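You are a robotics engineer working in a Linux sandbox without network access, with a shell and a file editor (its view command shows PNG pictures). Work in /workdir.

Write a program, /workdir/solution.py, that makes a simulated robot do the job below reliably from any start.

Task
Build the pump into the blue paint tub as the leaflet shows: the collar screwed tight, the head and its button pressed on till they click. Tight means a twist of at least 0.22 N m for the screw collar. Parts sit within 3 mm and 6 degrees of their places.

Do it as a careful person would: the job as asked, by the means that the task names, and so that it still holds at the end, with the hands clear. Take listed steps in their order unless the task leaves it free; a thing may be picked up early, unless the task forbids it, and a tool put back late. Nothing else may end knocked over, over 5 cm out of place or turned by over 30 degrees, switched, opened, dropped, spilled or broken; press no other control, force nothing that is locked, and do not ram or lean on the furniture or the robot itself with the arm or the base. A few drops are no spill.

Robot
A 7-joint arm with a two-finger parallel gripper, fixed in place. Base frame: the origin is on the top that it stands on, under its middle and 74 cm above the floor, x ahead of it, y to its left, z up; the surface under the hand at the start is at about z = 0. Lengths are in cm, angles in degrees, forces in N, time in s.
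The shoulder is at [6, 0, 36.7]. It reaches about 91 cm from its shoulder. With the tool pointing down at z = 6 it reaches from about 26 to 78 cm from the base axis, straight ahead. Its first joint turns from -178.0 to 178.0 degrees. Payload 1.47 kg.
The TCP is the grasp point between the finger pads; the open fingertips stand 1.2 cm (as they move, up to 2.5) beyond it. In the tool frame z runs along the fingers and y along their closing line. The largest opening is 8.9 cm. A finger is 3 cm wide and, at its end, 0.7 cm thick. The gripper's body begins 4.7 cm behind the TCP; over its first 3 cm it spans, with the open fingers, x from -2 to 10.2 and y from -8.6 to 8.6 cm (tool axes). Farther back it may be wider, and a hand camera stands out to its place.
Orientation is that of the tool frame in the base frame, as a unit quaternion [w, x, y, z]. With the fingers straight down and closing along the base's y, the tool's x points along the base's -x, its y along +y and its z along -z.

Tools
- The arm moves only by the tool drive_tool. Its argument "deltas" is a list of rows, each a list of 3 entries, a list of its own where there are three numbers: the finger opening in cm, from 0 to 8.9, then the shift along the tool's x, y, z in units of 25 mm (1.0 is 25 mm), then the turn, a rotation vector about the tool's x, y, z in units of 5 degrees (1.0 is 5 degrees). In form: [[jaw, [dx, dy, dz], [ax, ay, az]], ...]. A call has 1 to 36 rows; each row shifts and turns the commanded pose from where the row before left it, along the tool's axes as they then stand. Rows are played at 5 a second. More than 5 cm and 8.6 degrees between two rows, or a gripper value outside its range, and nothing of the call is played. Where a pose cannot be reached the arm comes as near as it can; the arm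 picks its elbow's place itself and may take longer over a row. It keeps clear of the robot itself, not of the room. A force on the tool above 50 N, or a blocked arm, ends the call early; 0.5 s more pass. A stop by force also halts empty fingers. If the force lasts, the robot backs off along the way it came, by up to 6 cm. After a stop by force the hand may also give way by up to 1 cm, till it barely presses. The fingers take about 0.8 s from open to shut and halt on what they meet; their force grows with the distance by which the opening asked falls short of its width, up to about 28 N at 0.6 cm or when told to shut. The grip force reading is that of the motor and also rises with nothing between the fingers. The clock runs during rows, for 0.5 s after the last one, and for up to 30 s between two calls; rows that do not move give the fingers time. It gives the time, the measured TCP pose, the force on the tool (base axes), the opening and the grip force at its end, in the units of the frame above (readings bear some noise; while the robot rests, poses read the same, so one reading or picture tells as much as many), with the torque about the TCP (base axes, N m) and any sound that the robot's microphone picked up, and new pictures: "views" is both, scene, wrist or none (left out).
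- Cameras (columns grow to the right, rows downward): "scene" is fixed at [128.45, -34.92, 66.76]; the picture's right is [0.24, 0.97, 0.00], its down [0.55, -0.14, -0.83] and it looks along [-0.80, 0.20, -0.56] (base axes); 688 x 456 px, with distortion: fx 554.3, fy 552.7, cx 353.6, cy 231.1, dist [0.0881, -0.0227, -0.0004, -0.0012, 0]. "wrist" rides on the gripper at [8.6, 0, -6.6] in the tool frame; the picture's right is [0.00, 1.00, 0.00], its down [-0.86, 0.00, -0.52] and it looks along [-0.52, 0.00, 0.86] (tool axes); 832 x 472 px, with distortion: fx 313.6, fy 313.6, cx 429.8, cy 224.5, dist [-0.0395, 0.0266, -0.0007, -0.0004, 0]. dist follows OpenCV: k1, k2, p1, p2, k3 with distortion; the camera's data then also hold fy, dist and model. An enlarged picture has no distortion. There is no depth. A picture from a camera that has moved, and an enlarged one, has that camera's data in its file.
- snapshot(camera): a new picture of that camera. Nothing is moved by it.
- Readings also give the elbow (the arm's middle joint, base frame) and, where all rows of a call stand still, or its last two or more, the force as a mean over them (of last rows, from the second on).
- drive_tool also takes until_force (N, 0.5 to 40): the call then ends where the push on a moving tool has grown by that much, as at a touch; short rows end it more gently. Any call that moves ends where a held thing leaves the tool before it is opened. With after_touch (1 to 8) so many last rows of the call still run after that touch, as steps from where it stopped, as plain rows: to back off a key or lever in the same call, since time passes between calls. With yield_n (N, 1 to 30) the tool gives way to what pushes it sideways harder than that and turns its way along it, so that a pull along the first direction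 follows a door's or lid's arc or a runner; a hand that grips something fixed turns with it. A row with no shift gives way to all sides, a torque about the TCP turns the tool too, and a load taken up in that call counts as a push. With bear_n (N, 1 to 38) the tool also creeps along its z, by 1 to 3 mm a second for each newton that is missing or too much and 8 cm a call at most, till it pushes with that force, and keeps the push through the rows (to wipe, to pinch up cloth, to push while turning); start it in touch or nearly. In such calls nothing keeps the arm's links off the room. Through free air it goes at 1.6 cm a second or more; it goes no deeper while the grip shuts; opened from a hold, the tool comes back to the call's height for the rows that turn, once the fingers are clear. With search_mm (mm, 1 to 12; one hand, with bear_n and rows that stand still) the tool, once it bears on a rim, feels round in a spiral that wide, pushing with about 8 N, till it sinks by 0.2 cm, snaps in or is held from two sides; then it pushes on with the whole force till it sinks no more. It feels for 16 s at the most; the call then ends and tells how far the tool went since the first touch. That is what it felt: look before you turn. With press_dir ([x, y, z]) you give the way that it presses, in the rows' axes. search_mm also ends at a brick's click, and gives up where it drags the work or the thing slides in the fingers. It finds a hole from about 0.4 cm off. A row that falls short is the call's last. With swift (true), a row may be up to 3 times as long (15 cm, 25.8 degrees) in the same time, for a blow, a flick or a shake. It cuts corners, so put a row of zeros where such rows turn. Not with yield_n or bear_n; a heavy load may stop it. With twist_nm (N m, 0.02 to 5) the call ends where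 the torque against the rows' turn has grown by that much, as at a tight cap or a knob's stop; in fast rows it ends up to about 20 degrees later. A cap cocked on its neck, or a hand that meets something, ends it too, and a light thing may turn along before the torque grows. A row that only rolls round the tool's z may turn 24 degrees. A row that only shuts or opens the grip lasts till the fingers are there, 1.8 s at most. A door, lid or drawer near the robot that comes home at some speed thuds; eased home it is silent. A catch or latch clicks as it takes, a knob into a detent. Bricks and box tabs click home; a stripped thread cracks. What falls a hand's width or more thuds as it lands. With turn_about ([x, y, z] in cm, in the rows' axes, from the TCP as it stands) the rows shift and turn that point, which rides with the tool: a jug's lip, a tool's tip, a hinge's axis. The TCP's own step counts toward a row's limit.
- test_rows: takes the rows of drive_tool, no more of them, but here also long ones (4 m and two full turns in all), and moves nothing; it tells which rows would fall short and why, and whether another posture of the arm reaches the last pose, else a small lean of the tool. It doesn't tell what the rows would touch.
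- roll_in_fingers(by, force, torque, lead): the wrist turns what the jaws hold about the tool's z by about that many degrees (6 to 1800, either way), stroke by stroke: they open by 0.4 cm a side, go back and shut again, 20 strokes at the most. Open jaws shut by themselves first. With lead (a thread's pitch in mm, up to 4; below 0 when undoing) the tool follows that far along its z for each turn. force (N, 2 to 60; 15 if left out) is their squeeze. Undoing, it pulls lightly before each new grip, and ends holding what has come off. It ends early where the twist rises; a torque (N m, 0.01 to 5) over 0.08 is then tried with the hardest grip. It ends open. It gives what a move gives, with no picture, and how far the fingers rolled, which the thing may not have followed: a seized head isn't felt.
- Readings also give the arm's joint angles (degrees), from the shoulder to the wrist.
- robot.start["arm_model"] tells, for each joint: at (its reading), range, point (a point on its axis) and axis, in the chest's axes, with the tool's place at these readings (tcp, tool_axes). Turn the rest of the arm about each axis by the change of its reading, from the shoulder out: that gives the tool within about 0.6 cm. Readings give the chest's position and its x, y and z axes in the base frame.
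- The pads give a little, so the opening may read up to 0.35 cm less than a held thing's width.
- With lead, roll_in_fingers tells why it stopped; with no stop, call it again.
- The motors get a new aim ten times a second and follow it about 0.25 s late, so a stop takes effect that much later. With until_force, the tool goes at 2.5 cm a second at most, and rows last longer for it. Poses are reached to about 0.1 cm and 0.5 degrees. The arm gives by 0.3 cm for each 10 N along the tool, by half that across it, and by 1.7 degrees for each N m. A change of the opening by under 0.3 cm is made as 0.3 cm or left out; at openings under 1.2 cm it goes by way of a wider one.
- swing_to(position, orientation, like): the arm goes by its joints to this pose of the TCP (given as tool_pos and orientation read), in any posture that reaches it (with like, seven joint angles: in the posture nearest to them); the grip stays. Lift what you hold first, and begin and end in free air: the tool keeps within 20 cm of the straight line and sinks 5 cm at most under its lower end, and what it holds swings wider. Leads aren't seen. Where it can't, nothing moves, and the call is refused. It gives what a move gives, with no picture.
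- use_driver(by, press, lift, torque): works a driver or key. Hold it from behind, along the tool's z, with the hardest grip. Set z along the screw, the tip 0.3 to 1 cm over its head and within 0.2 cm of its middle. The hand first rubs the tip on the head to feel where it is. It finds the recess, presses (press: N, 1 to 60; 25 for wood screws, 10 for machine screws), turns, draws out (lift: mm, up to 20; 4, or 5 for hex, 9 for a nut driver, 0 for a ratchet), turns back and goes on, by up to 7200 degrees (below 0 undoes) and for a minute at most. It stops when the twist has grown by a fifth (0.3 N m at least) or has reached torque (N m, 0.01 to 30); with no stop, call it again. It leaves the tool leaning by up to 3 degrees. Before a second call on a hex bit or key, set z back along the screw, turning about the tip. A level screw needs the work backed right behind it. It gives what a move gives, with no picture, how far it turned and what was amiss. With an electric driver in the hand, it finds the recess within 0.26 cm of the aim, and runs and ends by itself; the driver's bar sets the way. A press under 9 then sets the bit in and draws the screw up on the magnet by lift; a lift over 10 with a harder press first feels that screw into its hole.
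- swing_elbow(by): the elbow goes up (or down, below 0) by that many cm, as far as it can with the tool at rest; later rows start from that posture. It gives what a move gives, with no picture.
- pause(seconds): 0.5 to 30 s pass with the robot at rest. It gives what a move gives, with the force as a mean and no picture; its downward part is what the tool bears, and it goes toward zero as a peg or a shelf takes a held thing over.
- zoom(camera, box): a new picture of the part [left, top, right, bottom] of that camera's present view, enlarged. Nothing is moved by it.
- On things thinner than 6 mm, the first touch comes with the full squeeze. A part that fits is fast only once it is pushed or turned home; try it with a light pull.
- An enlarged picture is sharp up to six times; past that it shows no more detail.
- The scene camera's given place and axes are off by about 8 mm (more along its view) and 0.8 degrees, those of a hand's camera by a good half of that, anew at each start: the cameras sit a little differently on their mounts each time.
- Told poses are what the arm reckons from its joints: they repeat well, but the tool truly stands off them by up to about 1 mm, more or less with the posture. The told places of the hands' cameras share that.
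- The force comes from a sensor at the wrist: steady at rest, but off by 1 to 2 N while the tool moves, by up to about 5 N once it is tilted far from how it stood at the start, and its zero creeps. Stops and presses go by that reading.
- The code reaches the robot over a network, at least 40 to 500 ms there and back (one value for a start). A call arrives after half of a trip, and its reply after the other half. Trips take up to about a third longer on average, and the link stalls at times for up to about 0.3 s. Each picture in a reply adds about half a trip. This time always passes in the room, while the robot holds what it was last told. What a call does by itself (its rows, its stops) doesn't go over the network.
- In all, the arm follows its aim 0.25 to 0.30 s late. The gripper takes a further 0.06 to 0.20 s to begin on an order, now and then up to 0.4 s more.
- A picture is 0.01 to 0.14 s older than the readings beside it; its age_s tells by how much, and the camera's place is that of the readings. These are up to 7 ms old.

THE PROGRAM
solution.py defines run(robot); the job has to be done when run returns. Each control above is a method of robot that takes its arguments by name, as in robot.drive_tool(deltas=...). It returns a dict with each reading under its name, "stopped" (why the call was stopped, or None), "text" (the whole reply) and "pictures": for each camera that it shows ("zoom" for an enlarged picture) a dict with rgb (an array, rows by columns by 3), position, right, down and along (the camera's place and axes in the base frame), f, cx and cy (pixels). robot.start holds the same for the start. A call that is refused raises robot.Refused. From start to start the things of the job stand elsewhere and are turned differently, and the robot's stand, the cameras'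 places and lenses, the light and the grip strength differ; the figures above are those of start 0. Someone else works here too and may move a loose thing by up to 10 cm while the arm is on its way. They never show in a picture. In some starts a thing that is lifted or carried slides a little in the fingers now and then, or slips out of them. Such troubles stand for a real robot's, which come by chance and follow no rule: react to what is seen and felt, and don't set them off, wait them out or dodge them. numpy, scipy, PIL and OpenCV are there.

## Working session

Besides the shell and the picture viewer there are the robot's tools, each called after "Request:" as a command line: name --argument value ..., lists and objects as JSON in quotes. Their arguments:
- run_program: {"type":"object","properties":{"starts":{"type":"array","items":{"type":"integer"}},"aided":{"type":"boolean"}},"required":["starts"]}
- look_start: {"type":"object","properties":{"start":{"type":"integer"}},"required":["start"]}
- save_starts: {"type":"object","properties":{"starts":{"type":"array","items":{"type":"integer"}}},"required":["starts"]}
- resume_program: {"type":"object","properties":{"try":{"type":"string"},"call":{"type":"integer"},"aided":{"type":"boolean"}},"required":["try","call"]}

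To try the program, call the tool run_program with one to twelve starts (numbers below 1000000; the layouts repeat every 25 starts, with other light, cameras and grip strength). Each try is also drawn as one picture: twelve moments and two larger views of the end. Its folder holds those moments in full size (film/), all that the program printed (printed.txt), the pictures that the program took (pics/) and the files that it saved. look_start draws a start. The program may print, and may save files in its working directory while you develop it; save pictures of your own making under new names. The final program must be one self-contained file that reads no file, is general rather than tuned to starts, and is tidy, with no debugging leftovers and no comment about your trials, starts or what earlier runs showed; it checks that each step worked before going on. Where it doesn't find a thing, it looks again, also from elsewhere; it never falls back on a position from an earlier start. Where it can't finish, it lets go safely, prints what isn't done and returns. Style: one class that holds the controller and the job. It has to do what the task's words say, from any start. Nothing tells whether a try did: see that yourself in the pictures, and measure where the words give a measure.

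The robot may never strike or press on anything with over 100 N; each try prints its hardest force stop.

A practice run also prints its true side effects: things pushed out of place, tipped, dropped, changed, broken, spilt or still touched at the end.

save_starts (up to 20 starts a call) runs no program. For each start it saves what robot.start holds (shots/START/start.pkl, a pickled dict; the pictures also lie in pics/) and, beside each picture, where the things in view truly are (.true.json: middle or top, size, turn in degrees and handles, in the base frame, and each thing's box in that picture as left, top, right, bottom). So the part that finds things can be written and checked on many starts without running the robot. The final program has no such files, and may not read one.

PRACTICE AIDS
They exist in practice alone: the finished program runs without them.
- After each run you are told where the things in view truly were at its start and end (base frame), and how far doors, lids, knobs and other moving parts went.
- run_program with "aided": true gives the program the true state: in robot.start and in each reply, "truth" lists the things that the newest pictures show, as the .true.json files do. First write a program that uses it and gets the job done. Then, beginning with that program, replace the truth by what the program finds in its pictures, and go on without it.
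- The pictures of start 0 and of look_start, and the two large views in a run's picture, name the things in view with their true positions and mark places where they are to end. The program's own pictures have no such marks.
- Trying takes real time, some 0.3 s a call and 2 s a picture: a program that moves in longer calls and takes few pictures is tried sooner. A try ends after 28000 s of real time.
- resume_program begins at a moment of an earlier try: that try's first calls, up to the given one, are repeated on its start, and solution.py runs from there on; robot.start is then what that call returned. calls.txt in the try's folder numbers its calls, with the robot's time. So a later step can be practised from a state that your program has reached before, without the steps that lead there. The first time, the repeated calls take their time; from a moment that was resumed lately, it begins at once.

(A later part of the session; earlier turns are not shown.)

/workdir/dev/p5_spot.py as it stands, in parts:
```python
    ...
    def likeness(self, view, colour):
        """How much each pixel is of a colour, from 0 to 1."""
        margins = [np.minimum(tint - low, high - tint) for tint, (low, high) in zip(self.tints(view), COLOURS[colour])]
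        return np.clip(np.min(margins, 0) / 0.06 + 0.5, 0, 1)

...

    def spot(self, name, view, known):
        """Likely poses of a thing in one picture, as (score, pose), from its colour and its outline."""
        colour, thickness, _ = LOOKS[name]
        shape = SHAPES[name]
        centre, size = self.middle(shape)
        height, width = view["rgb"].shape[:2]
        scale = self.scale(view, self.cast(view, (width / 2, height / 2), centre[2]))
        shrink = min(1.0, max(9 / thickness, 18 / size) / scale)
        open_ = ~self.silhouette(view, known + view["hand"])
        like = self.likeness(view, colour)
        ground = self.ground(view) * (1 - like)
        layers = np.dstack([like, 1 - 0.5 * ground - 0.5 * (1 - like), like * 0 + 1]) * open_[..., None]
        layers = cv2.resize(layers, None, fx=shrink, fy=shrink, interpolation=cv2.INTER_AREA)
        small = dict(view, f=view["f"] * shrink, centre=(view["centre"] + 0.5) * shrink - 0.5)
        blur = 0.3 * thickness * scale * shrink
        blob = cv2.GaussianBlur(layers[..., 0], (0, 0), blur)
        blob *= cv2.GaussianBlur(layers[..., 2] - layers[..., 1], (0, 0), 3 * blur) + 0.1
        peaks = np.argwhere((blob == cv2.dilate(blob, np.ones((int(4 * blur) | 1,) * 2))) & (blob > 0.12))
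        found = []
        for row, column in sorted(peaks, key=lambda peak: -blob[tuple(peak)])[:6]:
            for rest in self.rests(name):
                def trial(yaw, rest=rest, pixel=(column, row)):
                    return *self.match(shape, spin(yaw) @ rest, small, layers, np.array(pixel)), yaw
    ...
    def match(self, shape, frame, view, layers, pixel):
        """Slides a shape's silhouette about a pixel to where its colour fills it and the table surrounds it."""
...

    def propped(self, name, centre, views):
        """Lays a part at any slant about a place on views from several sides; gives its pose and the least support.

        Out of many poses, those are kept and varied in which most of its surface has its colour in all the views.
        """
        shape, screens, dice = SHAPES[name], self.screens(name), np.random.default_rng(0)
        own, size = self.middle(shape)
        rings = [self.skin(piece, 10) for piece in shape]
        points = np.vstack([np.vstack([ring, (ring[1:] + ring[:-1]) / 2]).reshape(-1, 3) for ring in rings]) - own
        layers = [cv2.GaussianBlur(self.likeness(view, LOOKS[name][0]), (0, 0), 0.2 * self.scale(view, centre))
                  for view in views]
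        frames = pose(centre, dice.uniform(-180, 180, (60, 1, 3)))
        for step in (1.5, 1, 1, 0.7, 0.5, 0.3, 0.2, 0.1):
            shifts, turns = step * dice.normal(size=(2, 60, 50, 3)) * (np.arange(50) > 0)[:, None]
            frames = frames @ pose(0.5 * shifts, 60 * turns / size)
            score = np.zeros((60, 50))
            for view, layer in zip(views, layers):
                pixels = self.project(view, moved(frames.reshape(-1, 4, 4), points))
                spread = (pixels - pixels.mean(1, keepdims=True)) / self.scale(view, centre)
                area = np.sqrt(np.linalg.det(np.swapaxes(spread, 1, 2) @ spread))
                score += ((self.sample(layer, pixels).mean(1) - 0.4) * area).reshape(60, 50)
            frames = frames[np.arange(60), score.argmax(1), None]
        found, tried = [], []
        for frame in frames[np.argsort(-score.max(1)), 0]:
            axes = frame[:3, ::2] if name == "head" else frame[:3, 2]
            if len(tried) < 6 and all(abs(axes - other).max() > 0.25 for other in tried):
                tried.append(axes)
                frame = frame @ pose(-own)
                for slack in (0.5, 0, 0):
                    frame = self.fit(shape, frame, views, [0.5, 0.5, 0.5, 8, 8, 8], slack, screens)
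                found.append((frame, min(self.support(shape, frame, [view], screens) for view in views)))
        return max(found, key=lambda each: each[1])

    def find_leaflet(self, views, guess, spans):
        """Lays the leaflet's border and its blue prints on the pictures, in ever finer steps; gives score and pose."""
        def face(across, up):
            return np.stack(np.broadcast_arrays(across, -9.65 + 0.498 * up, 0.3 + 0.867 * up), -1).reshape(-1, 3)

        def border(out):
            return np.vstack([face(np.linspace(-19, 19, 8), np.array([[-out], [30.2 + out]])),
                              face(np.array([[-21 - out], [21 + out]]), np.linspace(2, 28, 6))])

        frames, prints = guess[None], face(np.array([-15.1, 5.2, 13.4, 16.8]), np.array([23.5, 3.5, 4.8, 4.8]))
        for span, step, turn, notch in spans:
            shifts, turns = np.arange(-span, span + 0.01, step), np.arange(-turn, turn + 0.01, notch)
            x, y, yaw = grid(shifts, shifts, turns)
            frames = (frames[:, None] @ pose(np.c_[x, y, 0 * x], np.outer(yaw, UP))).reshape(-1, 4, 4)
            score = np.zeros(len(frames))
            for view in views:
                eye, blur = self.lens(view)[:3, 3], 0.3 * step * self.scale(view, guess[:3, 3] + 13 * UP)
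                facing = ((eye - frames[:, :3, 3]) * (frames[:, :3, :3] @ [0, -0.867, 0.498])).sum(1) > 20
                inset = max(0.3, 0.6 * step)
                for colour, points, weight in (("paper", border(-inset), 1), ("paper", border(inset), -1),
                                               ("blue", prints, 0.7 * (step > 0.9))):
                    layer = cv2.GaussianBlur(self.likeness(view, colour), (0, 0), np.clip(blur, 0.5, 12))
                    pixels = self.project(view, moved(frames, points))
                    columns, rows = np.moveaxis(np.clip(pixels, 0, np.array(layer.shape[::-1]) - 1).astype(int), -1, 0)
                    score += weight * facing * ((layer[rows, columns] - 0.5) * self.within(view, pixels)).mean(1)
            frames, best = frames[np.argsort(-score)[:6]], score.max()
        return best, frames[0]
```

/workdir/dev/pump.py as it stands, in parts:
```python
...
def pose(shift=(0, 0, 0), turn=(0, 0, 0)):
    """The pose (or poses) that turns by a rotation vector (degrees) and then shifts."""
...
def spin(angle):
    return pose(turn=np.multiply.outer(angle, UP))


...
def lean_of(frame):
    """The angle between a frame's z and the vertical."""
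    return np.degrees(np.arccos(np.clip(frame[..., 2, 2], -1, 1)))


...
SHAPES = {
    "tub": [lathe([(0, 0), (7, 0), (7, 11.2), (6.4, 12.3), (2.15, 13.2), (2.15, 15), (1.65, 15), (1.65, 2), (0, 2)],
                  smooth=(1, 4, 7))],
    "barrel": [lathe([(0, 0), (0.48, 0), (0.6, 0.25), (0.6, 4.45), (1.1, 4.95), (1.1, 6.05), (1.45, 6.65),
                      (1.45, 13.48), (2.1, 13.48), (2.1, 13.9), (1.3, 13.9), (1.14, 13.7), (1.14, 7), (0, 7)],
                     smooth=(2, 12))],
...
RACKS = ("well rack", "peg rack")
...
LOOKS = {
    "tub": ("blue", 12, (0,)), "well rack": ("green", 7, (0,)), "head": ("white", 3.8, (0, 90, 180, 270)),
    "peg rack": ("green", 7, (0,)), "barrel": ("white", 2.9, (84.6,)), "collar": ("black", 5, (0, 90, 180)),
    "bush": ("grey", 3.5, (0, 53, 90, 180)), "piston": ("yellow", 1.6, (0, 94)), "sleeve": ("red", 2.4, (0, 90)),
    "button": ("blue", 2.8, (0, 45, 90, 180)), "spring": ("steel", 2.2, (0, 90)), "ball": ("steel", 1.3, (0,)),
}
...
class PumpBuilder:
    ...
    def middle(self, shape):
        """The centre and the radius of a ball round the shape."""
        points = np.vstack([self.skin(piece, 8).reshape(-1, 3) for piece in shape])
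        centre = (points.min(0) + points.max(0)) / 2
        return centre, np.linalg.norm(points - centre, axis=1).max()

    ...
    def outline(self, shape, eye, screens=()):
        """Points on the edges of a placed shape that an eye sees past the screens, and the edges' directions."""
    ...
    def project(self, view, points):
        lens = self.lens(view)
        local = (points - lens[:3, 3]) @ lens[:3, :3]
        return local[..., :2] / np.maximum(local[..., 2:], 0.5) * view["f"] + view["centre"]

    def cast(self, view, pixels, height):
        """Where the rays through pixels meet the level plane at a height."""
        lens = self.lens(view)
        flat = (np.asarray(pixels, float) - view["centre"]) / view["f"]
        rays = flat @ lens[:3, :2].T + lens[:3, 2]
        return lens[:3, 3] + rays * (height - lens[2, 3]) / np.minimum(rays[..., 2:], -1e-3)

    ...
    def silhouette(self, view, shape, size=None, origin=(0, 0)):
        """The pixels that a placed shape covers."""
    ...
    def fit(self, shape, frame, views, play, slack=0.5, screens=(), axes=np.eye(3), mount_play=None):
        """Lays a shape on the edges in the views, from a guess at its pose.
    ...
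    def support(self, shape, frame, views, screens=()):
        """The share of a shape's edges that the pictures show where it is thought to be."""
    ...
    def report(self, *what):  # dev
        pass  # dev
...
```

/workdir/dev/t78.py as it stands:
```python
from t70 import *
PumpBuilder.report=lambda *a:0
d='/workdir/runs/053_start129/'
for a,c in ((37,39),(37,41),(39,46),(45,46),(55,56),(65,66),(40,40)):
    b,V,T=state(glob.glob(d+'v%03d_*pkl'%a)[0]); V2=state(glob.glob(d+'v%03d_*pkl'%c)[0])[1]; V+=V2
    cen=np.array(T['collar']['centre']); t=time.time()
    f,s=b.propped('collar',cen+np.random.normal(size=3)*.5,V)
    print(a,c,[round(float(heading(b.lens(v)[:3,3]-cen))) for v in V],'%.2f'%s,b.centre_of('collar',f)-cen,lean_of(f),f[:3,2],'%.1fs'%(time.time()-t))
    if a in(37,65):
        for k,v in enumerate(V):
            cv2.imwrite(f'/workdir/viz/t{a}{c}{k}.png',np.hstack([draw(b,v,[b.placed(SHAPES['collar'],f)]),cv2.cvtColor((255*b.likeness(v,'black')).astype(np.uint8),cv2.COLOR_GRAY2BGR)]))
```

```bash
cd /workdir && cat dev/p5_see.py
```

```text
    # Shapes

    @staticmethod
    def distance(shape, points):
        """The distance of points (in the shape's frame) from the shape; below 0 inside it."""
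        least = np.inf
        for piece in shape:
            local = (points - piece["frame"][:3, 3]) @ piece["frame"][:3, :3]
            if "profile" in piece:
                cell = np.stack([local[..., 2] + 1, np.hypot(local[..., 0], local[..., 1])], -1) / GRAIN
                nearest = np.clip(cell + 0.5, 0, np.array(piece["depth"].shape) - 1).astype(int)
                beyond = np.maximum(np.linalg.norm(cell - nearest, axis=-1) - 1, 0)
                gap = piece["depth"][nearest[..., 0], nearest[..., 1]] + 0.9 * GRAIN * beyond
            else:
                across = (local[..., 1:] @ piece["normals"].T - (piece["section"] * piece["normals"]).sum(1)).max(-1)
                along = abs(local[..., 0]) - piece["half"]
                gap = np.where((across > 0) & (along > 0), np.hypot(across, along), np.maximum(across, along))
            least = np.minimum(least, gap)
        return least

    @staticmethod
    def placed(shape, frame):
        return [dict(piece, frame=frame @ piece["frame"]) for piece in shape]

    @staticmethod
    def skin(piece, count=24):
        """Rings of points round a piece, one ring for each corner of its outline (prisms: one ring in all)."""
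        if "profile" in piece:
            angle = np.linspace(0, 2 * np.pi, count, endpoint=False)
            radius, height = piece["profile"].T[:, :, None]
            rings = np.stack([radius * np.cos(angle), radius * np.sin(angle), height + 0 * angle], -1)
        else:
            rings = np.array([[(x, y, z) for y, z in piece["section"]] for x in (-piece["half"], piece["half"])])
        return moved(piece["frame"], rings)

    def middle(self, shape):
        """The centre and the radius of a ball round the shape."""
        points = np.vstack([self.skin(piece, 8).reshape(-1, 3) for piece in shape])
        centre = (points.min(0) + points.max(0)) / 2
        return centre, np.linalg.norm(points - centre, axis=1).max()

    def centre_of(self, name, frame=None):
        return moved(self.things[name] if frame is None else frame, self.middle(SHAPES[name])[0])[0]

    def top_of(self, name):
        return self.skin(SHAPES[name][0])[..., 2].max()

    def outline(self, shape, eye, screens=()):
        """Points on the edges of a placed shape that an eye sees past the screens, and the edges' directions."""
        points, ways = [], []

        def line(frame, start, end, gap):
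            count = int(np.clip(np.linalg.norm(end - start) / gap, 2, 40))
            points.append(moved(frame, start + np.outer((np.arange(count) + 0.5) / count, end - start)))
            ways.append(np.tile(frame[:3, :3] @ unit(end - start), (count, 1)))

        def circle(frame, radius, height):
            angle = np.linspace(0, 2 * np.pi, int(np.clip(30 * radius, 24, 90)), endpoint=False)
            points.append(moved(frame, level_ring(angle) * radius + UP * height))
            ways.append(level_ring(angle + np.pi / 2) @ frame[:3, :3].T)

        def level_ring(angle):
            return np.stack([np.cos(angle), np.sin(angle), 0 * angle], -1)

        for piece in shape:
            frame = piece["frame"]
            if "section" in piece:
                left, right = self.skin(dict(piece, frame=pose()))
                for k in range(len(left)):
                    for start, end in ((left[k], right[k]), (left[k], left[k - 1]), (right[k], right[k - 1])):
                        if np.linalg.norm(end - start) > 1:
                            line(frame, start, end, 0.6)
            elif piece["profile"] is SHAPES["ball"][0]["profile"]:
                centre = moved(frame, 0.65 * UP)[0]
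                circle(self.pointing(centre, eye - centre), 0.65, 0.02)
            else:
                x, y, z = (eye - frame[:3, 3]) @ frame[:3, :3]
                profile = piece["profile"]
                for k, (radius, height) in enumerate(profile):
                    if radius > 0 and k not in piece["smooth"]:
                        circle(frame, radius, height)
                    out, rise = profile[min(k + 1, len(profile) - 1)] - profile[k]
                    grazing = (rise * radius + out * (z - height)) / (rise * np.hypot(x, y) + 1e-9)
                    if rise > 0.2 and abs(grazing) < 1:
                        for way in level_ring(np.arctan2(y, x) + np.array([1, -1]) * np.arccos(grazing)):
                            line(frame, way * radius + UP * height, way * (radius + out) + UP * (height + rise), 0.2)
        points, ways = np.vstack(points), np.vstack(ways)
        rays = unit(eye - points)[:, None]
        near = points[:, None] + rays * np.r_[0.08:1:0.08, 1:4:0.2, 4:16:0.6][:, None]
        seen = self.distance(shape, near).min(1) > -0.03
        seen &= ~self.blocked(screens, points, eye)
        return points[seen], ways[seen]

    def blocked(self, screens, points, eyes):
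        """Which of the lines of sight from points to eyes pass through one of the screens."""
        points, eyes = np.broadcast_arrays(points, eyes)
        length = 0.93 * np.linalg.norm(eyes - points, axis=1)
        ways, hidden = unit(eyes - points), np.zeros(len(points), bool)
        for piece in screens:
            frame = piece["frame"]
            if "profile" in piece:
                size = piece["profile"].max(0) * [1, 0.5]
                offset = moved(frame, size[1] * UP) - points
                near = np.linalg.norm(np.cross(offset, ways), axis=1) < np.hypot(*size)
                steps = (offset * ways).sum(1)[near, None] + np.linspace(-1, 1, 40) * np.hypot(*size)
                along = points[near, None] + ways[near, None] * steps.clip(0.08, length[near, None])[..., None]
                hidden[near] |= self.distance([piece], along).min(1) < -0.03
            else:
                normals = np.vstack([np.insert(piece["normals"], 0, 0, 1), [[1, 0, 0], [-1, 0, 0]]]) @ frame[:3, :3].T
                limits = np.r_[(piece["section"] * piece["normals"]).sum(1), piece["half"], piece["half"]] - 0.03
                rates = ways @ normals.T + 1e-9
                cuts = (limits - (points - frame[:3, 3]) @ normals.T) / rates
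                entry = np.where(rates < 0, cuts, 0.08).max(1)
                hidden |= entry < np.where(rates > 0, cuts, length[:, None]).min(1)
        return hidden

    @staticmethod
    def pointing(origin, axis):
        """A frame with its z along the axis and its x level."""
        axis = unit(axis)
        side = unit(np.cross(UP, axis)) if abs(axis[2]) < 0.99999 else np.array([1.0, 0, 0])
        frame = pose(origin)
        frame[:3, :3] = np.stack([side, np.cross(axis, side), axis], 1)
        return frame

    # Pictures

    def view_of(self, camera, picture):
        left, _, right = np.linalg.svd(np.array([picture["right"], picture["down"], picture["along"]]).T)
        told = pose(picture["position"])
        told[:3, :3] = left @ right
        smooth = cv2.GaussianBlur(np.asarray(picture["rgb"], np.float32), (0, 0), 0.9)
        return dict(camera=camera, told=told, f=picture["f"], centre=np.array([picture["cx"], picture["cy"]]),
                    rgb=smooth, tone=np.sqrt(smooth + 8) * 24, hand=[])

    def lens(self, view):
        return view["told"] @ self.mounts[view["camera"]]

    def project(self, view, points):
        lens = self.lens(view)
        local = (points - lens[:3, 3]) @ lens[:3, :3]
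        return local[..., :2] / np.maximum(local[..., 2:], 0.5) * view["f"] + view["centre"]

    def cast(self, view, pixels, height):
        """Where the rays through pixels meet the level plane at a height."""
        lens = self.lens(view)
        flat = (np.asarray(pixels, float) - view["centre"]) / view["f"]
        rays = flat @ lens[:3, :2].T + lens[:3, 2]
        return lens[:3, 3] + rays * (height - lens[2, 3]) / np.minimum(rays[..., 2:], -1e-3)

    def scale(self, view, point):
        """Pixels to the cm at a point."""
        lens = self.lens(view)
        return view["f"] / max((point - lens[:3, 3]) @ lens[:3, 2], 0.5)

    @staticmethod
    def sample(image, pixels):
        pixels = np.asarray(pixels, np.float32)
        return cv2.remap(image, pixels[..., 0], pixels[..., 1], cv2.INTER_LINEAR, borderMode=cv2.BORDER_REPLICATE)

    @staticmethod
    def within(view, pixels, border=3):
        return np.all((pixels > border) & (pixels < np.array(view["rgb"].shape[1::-1]) - 1 - border), -1)

    def silhouette(self, view, shape, size=None, origin=(0, 0)):
        """The pixels that a placed shape covers."""
        mask = np.zeros(size or view["rgb"].shape[:2], np.uint8)
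        lens = self.lens(view)
        for piece in shape:
            rings = self.skin(piece)
            for pair in zip(rings, rings[1:]):
                points = np.vstack(pair)
                depth = (points - lens[:3, 3]) @ lens[:3, 2] - 1
                ahead, behind = points[depth > 0], points[depth <= 0]
                if len(ahead) and len(behind):
                    share = depth[depth > 0, None] / (depth[depth > 0, None] - depth[depth <= 0])
                    cuts = ahead[:, None] + (behind - ahead[:, None]) * share[..., None]
                    ahead = np.vstack([ahead, cuts.reshape(-1, 3)])
                if len(ahead):
                    corners = np.round((self.project(view, ahead) - origin) * 8).astype(np.int32)
                    cv2.fillConvexPoly(mask, cv2.convexHull(corners), 1, shift=3)
        return mask > 0

    def edge_points(self, view, shape, screens):
        """The shape's edge points in a picture: in space, in pixels, and their normals in pixels."""
        points, ways = self.outline(shape, self.lens(view)[:3, 3], [*screens, *view["hand"]])
        pixels = self.project(view, points)
        along = unit(self.project(view, points + 0.01 * ways) - pixels)
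        keep = self.within(view, pixels)
        return points[keep], pixels[keep], along[keep, ::-1] * [1, -1]

    def nearest_edges(self, view, pixels, normals, reach):
        """How far along each normal the picture has an edge, and how plain that edge is (0 to 1)."""
        steps = np.arange(-reach - 1.5, reach + 1.51, 0.5)
        line = pixels[:, None] + normals[:, None] * steps[:, None]
        side = normals[:, None, ::-1] * [1.5, -1.5]
        tones = sum(self.sample(view["tone"], line + k * side) for k in (-1, 0, 1)) / 3
        slope, steps = np.linalg.norm(tones[:, 2:] - tones[:, :-2], axis=2), steps[2:-2]
        before, here, after = slope[:, :-2], slope[:, 1:-1], slope[:, 2:]
        merit = np.sqrt(here) * ((here >= before) & (here >= after)) * np.exp(-0.6 * (steps / reach) ** 2)
        best = np.arange(len(pixels)), merit.argmax(1)
        bend = np.minimum(before[best] - 2 * here[best] + after[best], -1e-6)
        offset = steps[best[1]] + np.clip(0.25 * (before[best] - after[best]) / bend, -0.5, 0.5)
        return offset, np.clip((here[best] - 2.5) / 5, 0, 1) * (merit[best] > 0)

    def best_shift(self, view, pixels, normals, reach):
        """The shift (pixels) that lays the edge points best on the picture's edges."""
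        step = max(1.0, reach / 14)
        tone = cv2.GaussianBlur(view["tone"], (0, 0), 0.6 * step)
        slopes = [cv2.Sobel(tone, cv2.CV_32F, *order) * step / 8 for order in ((1, 0), (0, 1))]
        span = np.arange(-np.ceil(reach / step), np.ceil(reach / step) + 1) * step
        shifts = np.array([s for s in itertools.product(span, span) if np.hypot(*s) <= reach + step])
        thin = slice(None, None, len(pixels) // 200 + 1)
        spots = pixels[thin, None] + shifts
        across = sum(self.sample(slope, spots) * normals[thin, k, None, None] for k, slope in enumerate(slopes))
        return shifts[np.tanh(np.linalg.norm(across, axis=2) / 14).mean(0).argmax()]

    def fit(self, shape, frame, views, play, slack=0.5, screens=(), axes=np.eye(3), mount_play=None):
        """Lays a shape on the edges in the views, from a guess at its pose.

        play tells how far the guess may be off in its three shifts and three turns (along axes), and slack how far
        off it may look in a picture. With mount_play the camera's mount is corrected too.
        """
        own_centre = self.middle(shape)[0]
        weight = 1 / np.r_[play, np.zeros(6) if mount_play is None else mount_play].clip(1e-5) ** 2
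        total = np.zeros(12)
        for reach in ([None] if slack else []) + [0.25, 0.15, 0.08, 0.05, 0.04]:
            centre = moved(frame, own_centre)[0]
            rows, misses, trusts = [], [], []
            for view in views:
                points, pixels, normals = self.edge_points(view, self.placed(shape, frame), screens)
                if len(points) < 8:
                    continue
                lens, scale = self.lens(view), self.scale(view, centre)
                if reach is None:
                    offset = normals @ self.best_shift(view, pixels, normals, slack * scale)
                    trust = np.ones(len(points))
                else:
                    offset, trust = self.nearest_edges(view, pixels, normals, max(2.0, reach * scale))
                local = (points - lens[:3, 3]) @ lens[:3, :3]
                pull = np.c_[normals, -(normals * local[:, :2]).sum(1) / local[:, 2]] * view["f"] / local[:, 2:] / scale
                push = pull @ lens[:3, :3].T
                rows.append(np.c_[push @ axes, np.radians(np.cross(points - centre, push)) @ axes,
                                  -pull, -np.radians(np.cross(local, pull))])
                misses.append(offset / scale)
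                trusts.append(trust)
            if not rows:
                break
            rows, misses, trusts = np.vstack(rows), np.concatenate(misses), np.concatenate(trusts)
            step = np.zeros(12)
            for round_ in range(5):
                width = (reach or 1) * (1 if round_ == 0 else 0.35)
                trust = trusts / (1 + ((misses - rows @ step) / width) ** 2) / (0.04 + (reach or 0.3) / 2) ** 2
                system = (rows.T * trust) @ rows + np.diag(weight)
                step = np.linalg.solve(system, rows.T @ (trust * misses) - weight * total)
            total += step
            frame = pose(centre + axes @ step[:3], axes @ step[3:6]) @ pose(-centre) @ frame
            if mount_play is not None:
                self.mounts[views[0]["camera"]] = self.mounts[views[0]["camera"]] @ pose(step[6:9], step[9:])
        return frame

    def support(self, shape, frame, views, screens=()):
        """The share of a shape's edges that the pictures show where it is thought to be."""
        hits = [np.zeros(4)]
        for view in views:
            points, pixels, normals = self.edge_points(view, self.placed(shape, frame), screens)
            if len(points):
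                scale = self.scale(view, points.mean(0))
                offset, trust = self.nearest_edges(view, pixels, normals, max(2.0, 0.06 * scale))
                hits.append(trust * (abs(offset) < max(1.0, 0.04 * scale)))
        return float(np.concatenate(hits).mean())
```

```bash
cd /workdir && cat dev/ed.py && python - <<'EOF'
import sys; sys.path.insert(0,'dev')
from ed import *
p='/workdir/dev/p5_spot.py'
s=open(p).read()
a=s.index('    def spot(self, name, view, known):'); b=s.index('        blur = 0.3 * thickness')
s=s[:a]+'''    def shrunk(self, name, view, known, shrink):
        """A view at a smaller size, with layers for: a thing's colour, what is not table, and what is not hidden."""
        open_ = ~self.silhouette(view, known + view["hand"])
        like = self.likeness(view, LOOKS[name][0])
        ground = self.ground(view) * (1 - like)
        layers = np.dstack([like, 1 - 0.5 * ground - 0.5 * (1 - like), like * 0 + 1]) * open_[..., None]
        return (dict(view, f=view["f"] * shrink, centre=(view["centre"] + 0.5) * shrink - 0.5),
                cv2.resize(layers, None, fx=shrink, fy=shrink, interpolation=cv2.INTER_AREA))

    def spot(self, name, view, known):
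        """Likely poses of a thing in one picture, as (score, pose), from its colour and its outline."""
        shape, thickness = SHAPES[name], LOOKS[name][1]
        centre, size = self.middle(shape)
        height, width = view["rgb"].shape[:2]
        scale = self.scale(view, self.cast(view, (width / 2, height / 2), centre[2]))
        shrink = min(1.0, max(9 / thickness, 18 / size) / scale)
        small, layers = self.shrunk(name, view, known, shrink)
'''+s[b:]
a=s.index('    def propped('); b=s.index('    def find_leaflet')
s=s[:a]+'''    def propped(self, name, centre, views):
        """Lays a part at any slant about a place on views from several sides; gives its pose and the least support."""
        shape, screens, known = SHAPES[name], self.screens(name), self.screens(name, *RACKS)
        own, size = self.middle(shape)
        smalls = [self.shrunk(name, view, known, min(1.0, 24 / size / self.scale(view, centre))) for view in views]
        guesses = []
        for lean in range(0, 181, 15):
            yaws = np.linspace(0, 360, int(1.5 + 23 * np.sin(np.radians(lean))), endpoint=False)
            for yaw, turn in itertools.product(yaws, range(0, 360, 30 if name == "head" else 360)):
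                frame = pose(centre) @ spin(yaw) @ pose(turn=(lean, 0, 0)) @ spin(turn) @ pose(-own)
                guesses.append((sum(self.match(shape, frame, small, layers, self.project(small, centre).astype(int))[0]
                                    for small, layers in smalls), frame))
        found, tried = [], []
        for _, frame in sorted(guesses, key=lambda guess: -guess[0]):
            axes = frame[:3, ::2] if name == "head" else frame[:3, 2]
            if len(tried) < 10 and all(abs(axes - other).max() > 0.3 for other in tried):
                tried.append(axes)
                for slack in (1.5, 0.3, 0):
                    frame = self.fit(shape, frame, views, [1, 1, 1, 8, 8, 8], slack, screens)
                found.append((frame, min(self.support(shape, frame, [view], screens) for view in views)))
        self.report("propped", [(round(lean_of(f)), round(s, 2)) for f, s in found])  # dev
        return max(found, key=lambda each: each[1])

'''+s[b:]
open(p,'w').write(s)
EOF
sed -i 's/^PumpBuilder.report=.*/PumpBuilder.report=lambda s,*a:print("   ",a)/' dev/t78.py; OMP_NUM_THREADS=1 python dev/t78.py
```

```text
def sub(p,*pairs):
    s=open(p).read()
    for a,b in pairs:
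        assert s.count(a)==1,(p,a,s.count(a)); s=s.replace(a,b)
    open(p,'w').write(s)
def cut(p,a,b,new):
    s=open(p).read(); i=s.index(a); j=s.index(b,i) if b else len(s); open(p,'w').write(s[:i]+new+s[j:])
    ('propped', [(34, 0.77), (146, 0.56), (134, 0.24), (34, 0.78), (48, 0.27), (133, 0.27), (36, 0.41), (135, 0.26), (105, 0.29), (127, 0.15)])
37 39 [0, 20] 0.78 [0.16 0.01 0.12] 34.28287077271662 [ 0.51 -0.23  0.83] 3.6s
    ('propped', [(44, 0.63), (139, 0.41), (145, 0.59), (139, 0.28), (43, 0.34), (35, 0.61), (103, 0.25), (84, 0.32), (96, 0.3), (134, 0.27)])
37 41 [0, 1] 0.63 [-0.07 -0.08  0.19] 43.85957332812062 [ 0.69 -0.1   0.72] 3.6s
    ('propped', [(34, 0.84), (146, 0.54), (42, 0.3), (138, 0.3), (32, 0.47), (120, 0.26), (86, 0.25), (90, 0.29), (42, 0.23), (122, 0.32)])
39 46 [20, 59] 0.84 [ 0.12 -0.01  0.06] 33.72999481942094 [ 0.5  -0.24  0.83] 3.4s
    ('propped', [(32, 0.59), (148, 0.36), (34, 0.84), (134, 0.28), (43, 0.32), (129, 0.29), (51, 0.26), (121, 0.35), (84, 0.25), (89, 0.25)])
45 46 [39, 59] 0.84 [ 0.12 -0.    0.07] 33.699935150708214 [ 0.5  -0.24  0.83] 3.4s
    ('propped', [(85, 0.25), (91, 0.27), (30, 0.29), (150, 0.39), (133, 0.29), (34, 0.82), (110, 0.31), (70, 0.31), (32, 0.27), (150, 0.27)])
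55 56 [58, 58] 0.82 [0.15 0.01 0.11] 33.828989097795 [ 0.5  -0.24  0.83] 3.4s
    ('propped', [(34, 0.88), (146, 0.59), (131, 0.25), (44, 0.28), (35, 0.26), (144, 0.19), (19, 0.22), (163, 0.22), (160, 0.24), (12, 0.28)])
65 66 [160, 1] 0.88 [0.15 0.01 0.11] 33.62288379739557 [ 0.5  -0.24  0.83] 3.6s
    ('propped', [(0, 0.0), (30, 0.0), (30, 0.0), (30, 0.0), (30, 0.0), (30, 0.0), (30, 0.0), (45, 0.0), (45, 0.0), (60, 0.0)])
40 40 [-103, -103] 0.00 [-0.94  0.64  0.7 ] 0.0 [0. 0. 1.] 1.8s
```

```bash
cd /workdir && cat dev/p8_job.py
```

```text
    # Handling parts

    def pick(self, name, frame, pick, grip, angles):
        """Goes over a part, makes sure from there that it is still in its place, and lifts it."""
        self.things[name], width, way = frame, GRIPS[name][0], self.way_up(self.centre_of(name, frame))
        self.tried.append(frame @ pick)
        self.set_fingers(width + SPREAD)
        self.travel(raised(frame @ pick, RISE, way), angles)
        view = self.zoom_on("wrist", self.centre_of(name), self.middle(SHAPES[name])[1] + 1.5)
        frame, shown = self.pin_down(name, frame, view, self.sights)
        self.report("pick", name, frame, view)  # dev
        if shown < 0.45 or np.linalg.norm(self.centre_of(name, frame) - self.centre_of(name)) > 0.8:
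            raise Setback(f"the {name} is no longer where it was")
        self.things[name], target = frame, frame @ pick
        self.settle(raised(target, RISE, way))
        if self.glide(raised(target, 1.5, way), until_force=6) or self.settle(raised(target, 1.5, way)):
            raise Setback(f"the fingers met something over the {name}")
        if self.glide(target, until_force=5) and self.tool[2, 3] > target[2, 3] + 0.3:
            raise Setback(f"the fingers met something beside the {name}")
        self.set_fingers(0)
        if abs(self.reading["gripper_width"] - width + 0.12) > 0.4:
            raise Setback(f"the {name} is not between the fingers as it should be")
        self.held, self.width = name, self.reading["gripper_width"]
        self.hold = np.linalg.inv(self.tool) @ target @ np.linalg.inv(grip)
        self.glide(raised(self.tool, RISE, way), 6)

    def let_go(self, rise, spread=SPREAD):
        self.held = None
        self.set_fingers(self.width + spread)
        self.glide(raised(self.tool, rise), 6)

    def set_down(self):
        """Puts the held part on a free spot of the table."""
        self.near_seat = False
        self.travel_to_best(*self.ways_down(self.held, np.linalg.inv(self.hold), self.free_spots()))
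        self.glide(raised(self.tool, -RISE - 0.3), until_force=3)
        self.let_go(RISE)

    def seat_under(self, name):
        """The built part that takes this one, and the point of it to aim at."""
        under = {"barrel": "tub", "button": "head"}.get(name, "piston" if "piston" in self.built else "barrel")
        return under, moved(self.things[under], self.top_of(under) * UP)[0]

    def aim(self, name):
        """Measures the held part and what takes it in the same pictures; gives the point to aim at if both are seen."""
        under, point = self.seat_under(name)
        views = self.both_views((point + self.centre_of(name)) / 2, {"barrel": 8.5, "piston": 7}.get(name, 4.5))
        shift, shown = self.measure_stack(views, 0.7)
        if shown < 0.3:
            return None
        self.shift_stack(shift)
        if under != "tub":
            play = [0.1, 0.1, 0.05, 3, 3, 0] if under == "piston" else [0.1, 0.1, 0.05, 1, 1, 0]
            frame, shown = self.measure(SHAPES[under], self.things[under], views, play, 0.3, self.screens(under))
            self.things[under] = frame if shown > 0.3 else self.things[under]
        if name == "head":
            frame = self.measure_part(name, self.things[name], views, [0.2, 0.2, 0.2, 2, 2, 8], 0.3)[0]
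            self.hold = self.hold @ spin(heading(frame[:3, 0] @ self.things[name][:3, :3]))
        frame, shown = self.see_held(views)
        self.report("held", name, frame, shown, views)  # dev
        if shown < {"ball": 0.15, "spring": 0.3}.get(name, 0.45):
            return None
        self.hold, self.things[name] = np.linalg.inv(self.tool) @ frame, frame
        return self.seat_under(name)[1]

    def see_held(self, views):
        """The held part's pose and its support: as it was gripped, unless it plainly slid or swung between the pads."""
        name, best = self.held, (-1.0, None, 0.0)
        shape, screens, pad = SHAPES[name], self.screens(name), (fingertip(GRIPS[name][0]) - 1) * UP
        fast, sunk = [0.01, 0.05, 0.01, 0, 0, 0], [0.01, 0.05, 0.5, 0, 0, 0]
        free = [0.5, 0.05, 0.5] + ([0, 0, 0] if name == "ball" else [1, 6, 1])
        trials = [(0.0, fast, 0, 0), (0.05, sunk, 1.0, 0), (0.05, sunk, 2.2, 0), (0.15, free, 0, 0)]
        trials += [(0.15, free, slack, swing) for slack in (1.0, 2.2) for swing in (0, 10, -10, 22, -22)]
        for handicap, play, slack, swing in trials:
            if best[0] < 0.85 - handicap - abs(swing) / 100 and not (swing and name == "ball"):
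                guess = self.tool @ pose(pad, (0, swing, 0)) @ pose(-pad) @ self.hold
                frame, shown = self.measure(shape, guess, views, play, slack, screens, self.tool[:3, :3])
                score = np.dot([0.7, 0.3], [self.support(shape, frame, [view], screens) for view in views])
                handicap += 0.15 * max(0.0, frame[2, 3] - self.things[name][2, 3])
                handicap *= 1.8 if LOOKS[name][0] == "steel" else 1  # gleams make false edges
                best = max(best, (score - handicap, frame, shown), key=lambda each: each[0])
        return best[1:]

    def upright(self, name, place):
        """The tool pose that holds the part upright with its origin at a place."""
        part = self.tool @ self.hold
        part = pose(turn=unit(np.cross(part[:3, 2], UP)) * lean_of(part)) @ part
        if name == "head":
            part = spin(wrapped(self.label - heading(part[:3, 0]))) @ part
        part[:3, 3] = place
        return part @ np.linalg.inv(self.hold)

    def line_up(self, name):
        """Takes the held part upright over the tub; gives the place under it where it has to go down."""
        point, hover, tried = None, LEVELS[name][2] + HOVER, []
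        for _ in range(4):
            if point is None:
                self.follow_tub()
                frames, angles, cost = self.ways_in(name, np.linalg.inv(self.hold))
                self.travel_to_best(frames, angles, cost + 3 * self.repeats(frames, tried))
                tried.append(self.tool)
                point = self.seat_under(name)[1]
            aside = np.cross(self.tool[:3, 1], UP) * 2.0 * (name != "barrel")
            self.settle(self.upright(name, point * [1, 1, 0] + aside + hover * UP))
            point = self.aim(name)
            if point is not None and lean_of(self.things[name]) < 3:
                return point * [1, 1, 0]
        raise Setback(f"the {name} could not be lined up with the tub")

    def enter(self, name):
        """Lines the held part up by sight and lowers it by feel into the mouth of its place; tells if it went in."""
        place, top = self.line_up(name), LEVELS[name][2]
        self.settle(self.upright(name, place + (top + HOVER) * UP))
        entry = max(self.release_height(name, np.linalg.inv(self.hold)), top - (1.3 if name == "spring" else 0.8))
        for offset in [0 * UP, *(0.22 * level(np.arange(0, 360, 90.0)))]:
            self.settle(self.upright(name, place + offset + (top + 0.4) * UP))
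            self.tare()
            self.lower(self.upright(name, place + offset + entry * UP), 14)
            self.report("entry", name, offset)  # dev
            if self.clicked or self.things[name][2, 3] < entry + 0.3:
                return True
            self.ease_off()
        self.glide(raised(self.tool, HOVER + 1), 6)
        return False

    def put_in(self, name):
        """Takes the held part down into its place and lets it go."""
        self.near_seat = True
        if not (self.enter(name) or self.enter(name)):
            raise Setback(f"the {name} did not go in")
        height, top = self.release_height(name, np.linalg.inv(self.hold)), LEVELS[name][2]
        guide = {"barrel": "tub", "piston": "barrel", "bush": "barrel", "collar": "barrel"}.get(name, name)
        place = self.things[guide][:3, 3] * [1, 1, 0]
        if name == "head":
            self.lower(self.upright(name, place + (FASTENED[name] - 0.6) * UP), HARDEST)
        elif height < top - 0.8:
            self.lower(self.upright(name, place + height * UP), 12)
        self.report("lowered", name, height)  # dev
        self.ease_off()
        if not self.clicked:
            if self.things[name][2, 3] > height + 0.5:
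                raise Setback(f"the {name} stuck on its way down")
            shift, shown = self.measure_stack(self.both_views(place + 13 * UP, 9), 0.5)
            if shown < 0.3 or abs(shift).max() > 0.8:
                raise Setback(f"the tub is no longer under the {name}")
        if name == "barrel":  # its flange has to drop through between the fingers
            self.let_go(RISE, 2.5 * SPREAD)
        else:
            self.let_go(max(5.0, top + 3 - height))

    # Working by feel

    def tare(self):
        self.zero = np.array(self.note(self.robot.pause(seconds=0.5))["force"])

    def felt(self):
        return np.array(self.reading["force"]) - self.zero

    def nudge(self, shift, roll=0):
        """A small shift (base axes) and roll of the tool, and a rest for steady readings."""
        self.drive([[shift @ self.tool[:3, :3], roll * UP], STILL, STILL])

    def lower(self, target, most):
        """Lowers the tool to a pose and tells whether it got there or something clicked.

        Where it meets something, it presses on in small steps up to the force most, and gives way sideways.
        """
        free = self.felt()[2] < 2
        for _ in range(60):
            before = self.tool[2, 3]
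            if free:
                self.glide(target, until_force=4)
            else:
                self.nudge(self.felt() * [0.012, 0.012, 0] - 0.12 * UP)
                target = pose((self.tool[:3, 3] - target[:3, 3]) * [1, 1, 0]) @ target
                self.report("press")  # dev
            if self.clicked or self.tool[2, 3] < target[2, 3] + 0.15:
                return True
            if self.felt()[2] > most or not free and self.reading["stopped"]:
                break
            free = not free and self.felt()[2] < 1 and before - self.tool[2, 3] > 0.08
        return False

    def ease_off(self):
        for _ in range(5):
            if self.felt()[2] < 2:
                break
            self.nudge(self.felt() * [0.012, 0.012, 0.04])

    def over_stack(self, name, height, opening, yaws=np.arange(0, 360, 15.0)):
        """Takes the hand over a built part, with the wrist free to roll; gives the tool's pose at a height there."""
        place = self.things[name][:3, 3] * [1, 1, 0] + height * UP
        frames = hand_frame(yaws, 0, place)
        angles, cost = self.rate(frames, opening, RISE, STEPS)
        self.set_fingers(opening)
        self.travel_to_best(raised(frames, RISE), angles, cost + (angles[:, 6] / 40) ** 2)
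        target = frames[abs(wrapped(yaws - heading(self.tool[:3, 0]))).argmin()]
        self.settle(raised(target, RISE))
        return target

    def screw_collar(self):
        """Rolls the collar down its thread, stroke by stroke, and twists it tight where it stops."""
        opening, height = GRIPS["collar"][0] + 1.4, self.things["collar"][2, 3]
        target = raised(self.over_stack("collar", height + 3.3, opening), -height)
        if self.glide(raised(target, height), until_force=6):
            raise Setback("the fingers met something beside the collar")
        tight = False
        for _ in range(14):
            self.settle(raised(target, height))
            reply = self.note(self.robot.roll_in_fingers(by=120, force=15, torque=0.12, lead=10 * PITCH))
            self.report("rolled", reply)  # dev
            height = max(height - PITCH * reply["fingers rolled"] / 360, FASTENED["collar"] - 0.15)
            if "twist" in str(reply["stopped"]) and height < FASTENED["collar"] + 0.5:
                self.settle(raised(target, height))
                tight = self.twist_tight()
                self.set_fingers(opening)
            if tight:
                break
        self.glide(raised(self.tool, RISE), 6)
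        if not tight:
            raise Setback("the collar did not come tight")

    def twist_tight(self):
        """Twists the collar, bearing on it so that the tub stays put; tells whether it took the torque."""
        self.tare()
        slack, twist = self.reading["torque"][2], 0.0
        self.set_fingers(0)
        for _ in range(20):
            push = self.felt()[2]
            roll = 0 if push < 7 else 1 if twist > 0.1 else 3
            self.nudge(self.felt() * [0.008, 0.008, 0] - np.clip((12 - push) / 30, -0.1, 0.2) * UP, roll)
            twist = min(self.reading["torque"][2], self.note(self.robot.pause(seconds=0.5))["torque"][2]) - slack
            self.report("twist", twist, push)  # dev
            if twist > TIGHT:
                break
        self.ease_off()
        return twist > TIGHT

    def press_home(self, name):
        """Presses on the head or the button with the fingertips, ever harder, till it clicks."""
        opening = 1.2 if name == "head" else 0.0
        target = self.over_stack(name, FASTENED[name] + self.top_of(name) + fingertip(opening), opening)
        self.settle(raised(target, 1.8))
        self.tare()
        self.lower(raised(target, -0.8), HARDEST)
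        self.ease_off()
        self.glide(raised(target, RISE))
        if not self.clicked:
            raise Setback(f"the {name} did not click")

    def aim_spout(self):
        """Looks whether the spout stands over the middle of the label, and turns the head till it does."""
        for _ in range(4):
            self.follow_tub()
            self.label = self.label_heading()
            view = self.look_at(self.centre_of("head"), 7, 24, skip=[*STEPS, "tub"])
            frame, shown = self.measure_part("head", self.things["head"], [view], [0.3, 0.3, 0.05, 1, 1, 8], 0.5)
            off = wrapped(self.label - heading(frame[:3, 0]))
            self.report("spout", frame, shown, off, view)  # dev
            if shown < 0.5:
                raise Setback("the spout was not seen")
            self.things["head"] = frame
            if abs(off) < 2.5:
                return
            width, (bottom, _) = GRIPS["head"][:2]
            target = self.over_stack("head", FASTENED["head"] + bottom + fingertip(width), width + SPREAD,
                                     heading(frame[:3, 0]) + np.array([0, 180]))
            if self.glide(target, until_force=6):
                raise Setback("the fingers met something beside the head")
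            self.set_fingers(0)
            self.glide(self.tool @ spin(-np.clip(off, -60, 60)), twist_nm=0.4)
            self.set_fingers(width + SPREAD)
            self.glide(raised(self.tool, RISE), 6)
        raise Setback("the spout does not stay over the middle of the label")

    # The job

    def back_off(self):
        """After a setback: up from whatever is near, and no part left in the fingers."""
        for _ in range(3):
            with contextlib.suppress(Setback, self.robot.Refused):
                self.width = self.reading["gripper_width"]
                if self.held and self.width < 0.5:
                    self.lost[self.held] = self.things.pop(self.held)[:3, 3]
                    self.held = None
                if self.opening == 0 and (self.clicked or not self.held):
                    self.held = None
                    self.set_fingers(self.width + SPREAD)
                if self.path_room(self.angles[None])[0] < 4:
                    depth = LEVELS[self.held][2] - self.things[self.held][2, 3] if self.held and self.near_seat else 0
                    way = self.way_up(self.tool[:3, 3] * [1, 1, 0] + UP)
                    self.glide(raised(self.tool, max(depth, RISE) + HOVER, way), 6, until_force=15)
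                if self.held:
                    self.set_down()
                return

    def move_aside(self, name):
        """Takes a loose part to a free spot; tells whether there was a grip for that."""
        self.locate(name)
        grip = self.plan(name, False) or self.plan(name, False, *CRAMPED)
        if grip:
            self.pick(name, *grip)
            self.set_down()
        return bool(grip)

    def fetch(self, name):
        """Picks a part up in a grip in which it can go in; till there is one, moves it or a neighbour elsewhere."""
        for other in self.cut_off_by(name) if name in TALL else ():
            self.move_aside(other)
        for _ in range(6):
            self.locate(name)
            self.near_seat = False
            for direct, *fineness in ((True,), (False,), (True, *CRAMPED), (False, *CRAMPED)):
                grip = self.plan(name, direct, *fineness)
                if grip:
                    self.pick(name, *grip)
                    if direct:
                        return
                    self.set_down()
                    break
            else:
                self.make_room(name)
        raise Setback(f"no grip on the {name} lets it go in")

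    def make_room(self, name):
        """Moves a loose part that keeps the fingers from this one, or else shoves this one into the open."""
        if any(self.move_aside(other) for other in self.in_the_way(name)):
            return
        shove = self.plan_shove(name)
        if not shove:
            raise Setback(f"the {name} can't be gripped where it lies")
        start, angles, shift = shove
        self.set_fingers(0)
        self.travel(raised(start, RISE), angles)
        self.settle(raised(start, RISE))
        touched = self.glide(start, until_force=4)
        if self.tool[2, 3] < start[2, 3] + 0.6:
            self.nudge(-0.2 * UP * touched)
            self.glide(shift @ self.tool, until_force=12)
        self.glide(raised(self.tool, RISE), until_force=8)

    def build_in(self, name):
        """One attempt at a step of the leaflet."""
        self.follow_tub()
        loose = LEVELS[name][0]
        heights = np.arange(FASTENED.get(name, loose), loose + 0.1, 0.5)
        if not (self.near_seat and self.in_place(name, heights)):
            self.clicked = False
            if name == "head":
                self.label = self.label_heading()
            if not self.held:
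                self.fetch(name)
            self.put_in(name)
            if not self.in_place(name, heights if self.clicked else heights[::-1]):
                self.lost[name] = self.things.pop(name)[:3, 3]
                raise Setback(f"the {name} is not seen in its place")
        if name in FASTENED:
            if name == "collar":
                self.screw_collar()
            elif not self.clicked:
                self.press_home(name)
            if not self.in_place(name, [FASTENED[name]]):
                raise Setback(f"the {name} is not seen all the way down")
        self.built.append(name)

    def persist(self, step, *arguments):
        """Does a step, with a new attempt after each setback; tells whether it came off."""
        for _ in range(ATTEMPTS):
            try:
                step(*arguments)
                return True
            except (Setback, self.robot.Refused) as setback:
                print(f"setback: {setback}")
                self.back_off()
        return False

    def give_up(self):
        """Where a part is still in the fingers, lowers it till it touches something and lets it go."""
        with contextlib.suppress(Setback, self.robot.Refused):
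            if self.held:
                self.glide(raised(self.tool, -self.lowest(self.held, self.things[self.held])), until_force=3)
                self.let_go(RISE)

    def build(self):
        """Does the whole job; gives what is not done."""
        if not self.persist(self.survey):
            return ["nothing is built in"]
        for name in STEPS:
            self.tried, self.near_seat, self.clicked = [], False, False
            if not self.persist(self.build_in, name):
                self.give_up()
                return [f"the {part} is not built in" for part in STEPS if part not in self.built]
        return [] if self.persist(self.aim_spout) else ["the spout is not over the middle of the label"]


def run(robot):
    undone = PumpBuilder(robot).build()
    print("Not done: " + "; ".join(undone) if undone else "The pump is built in.")
```

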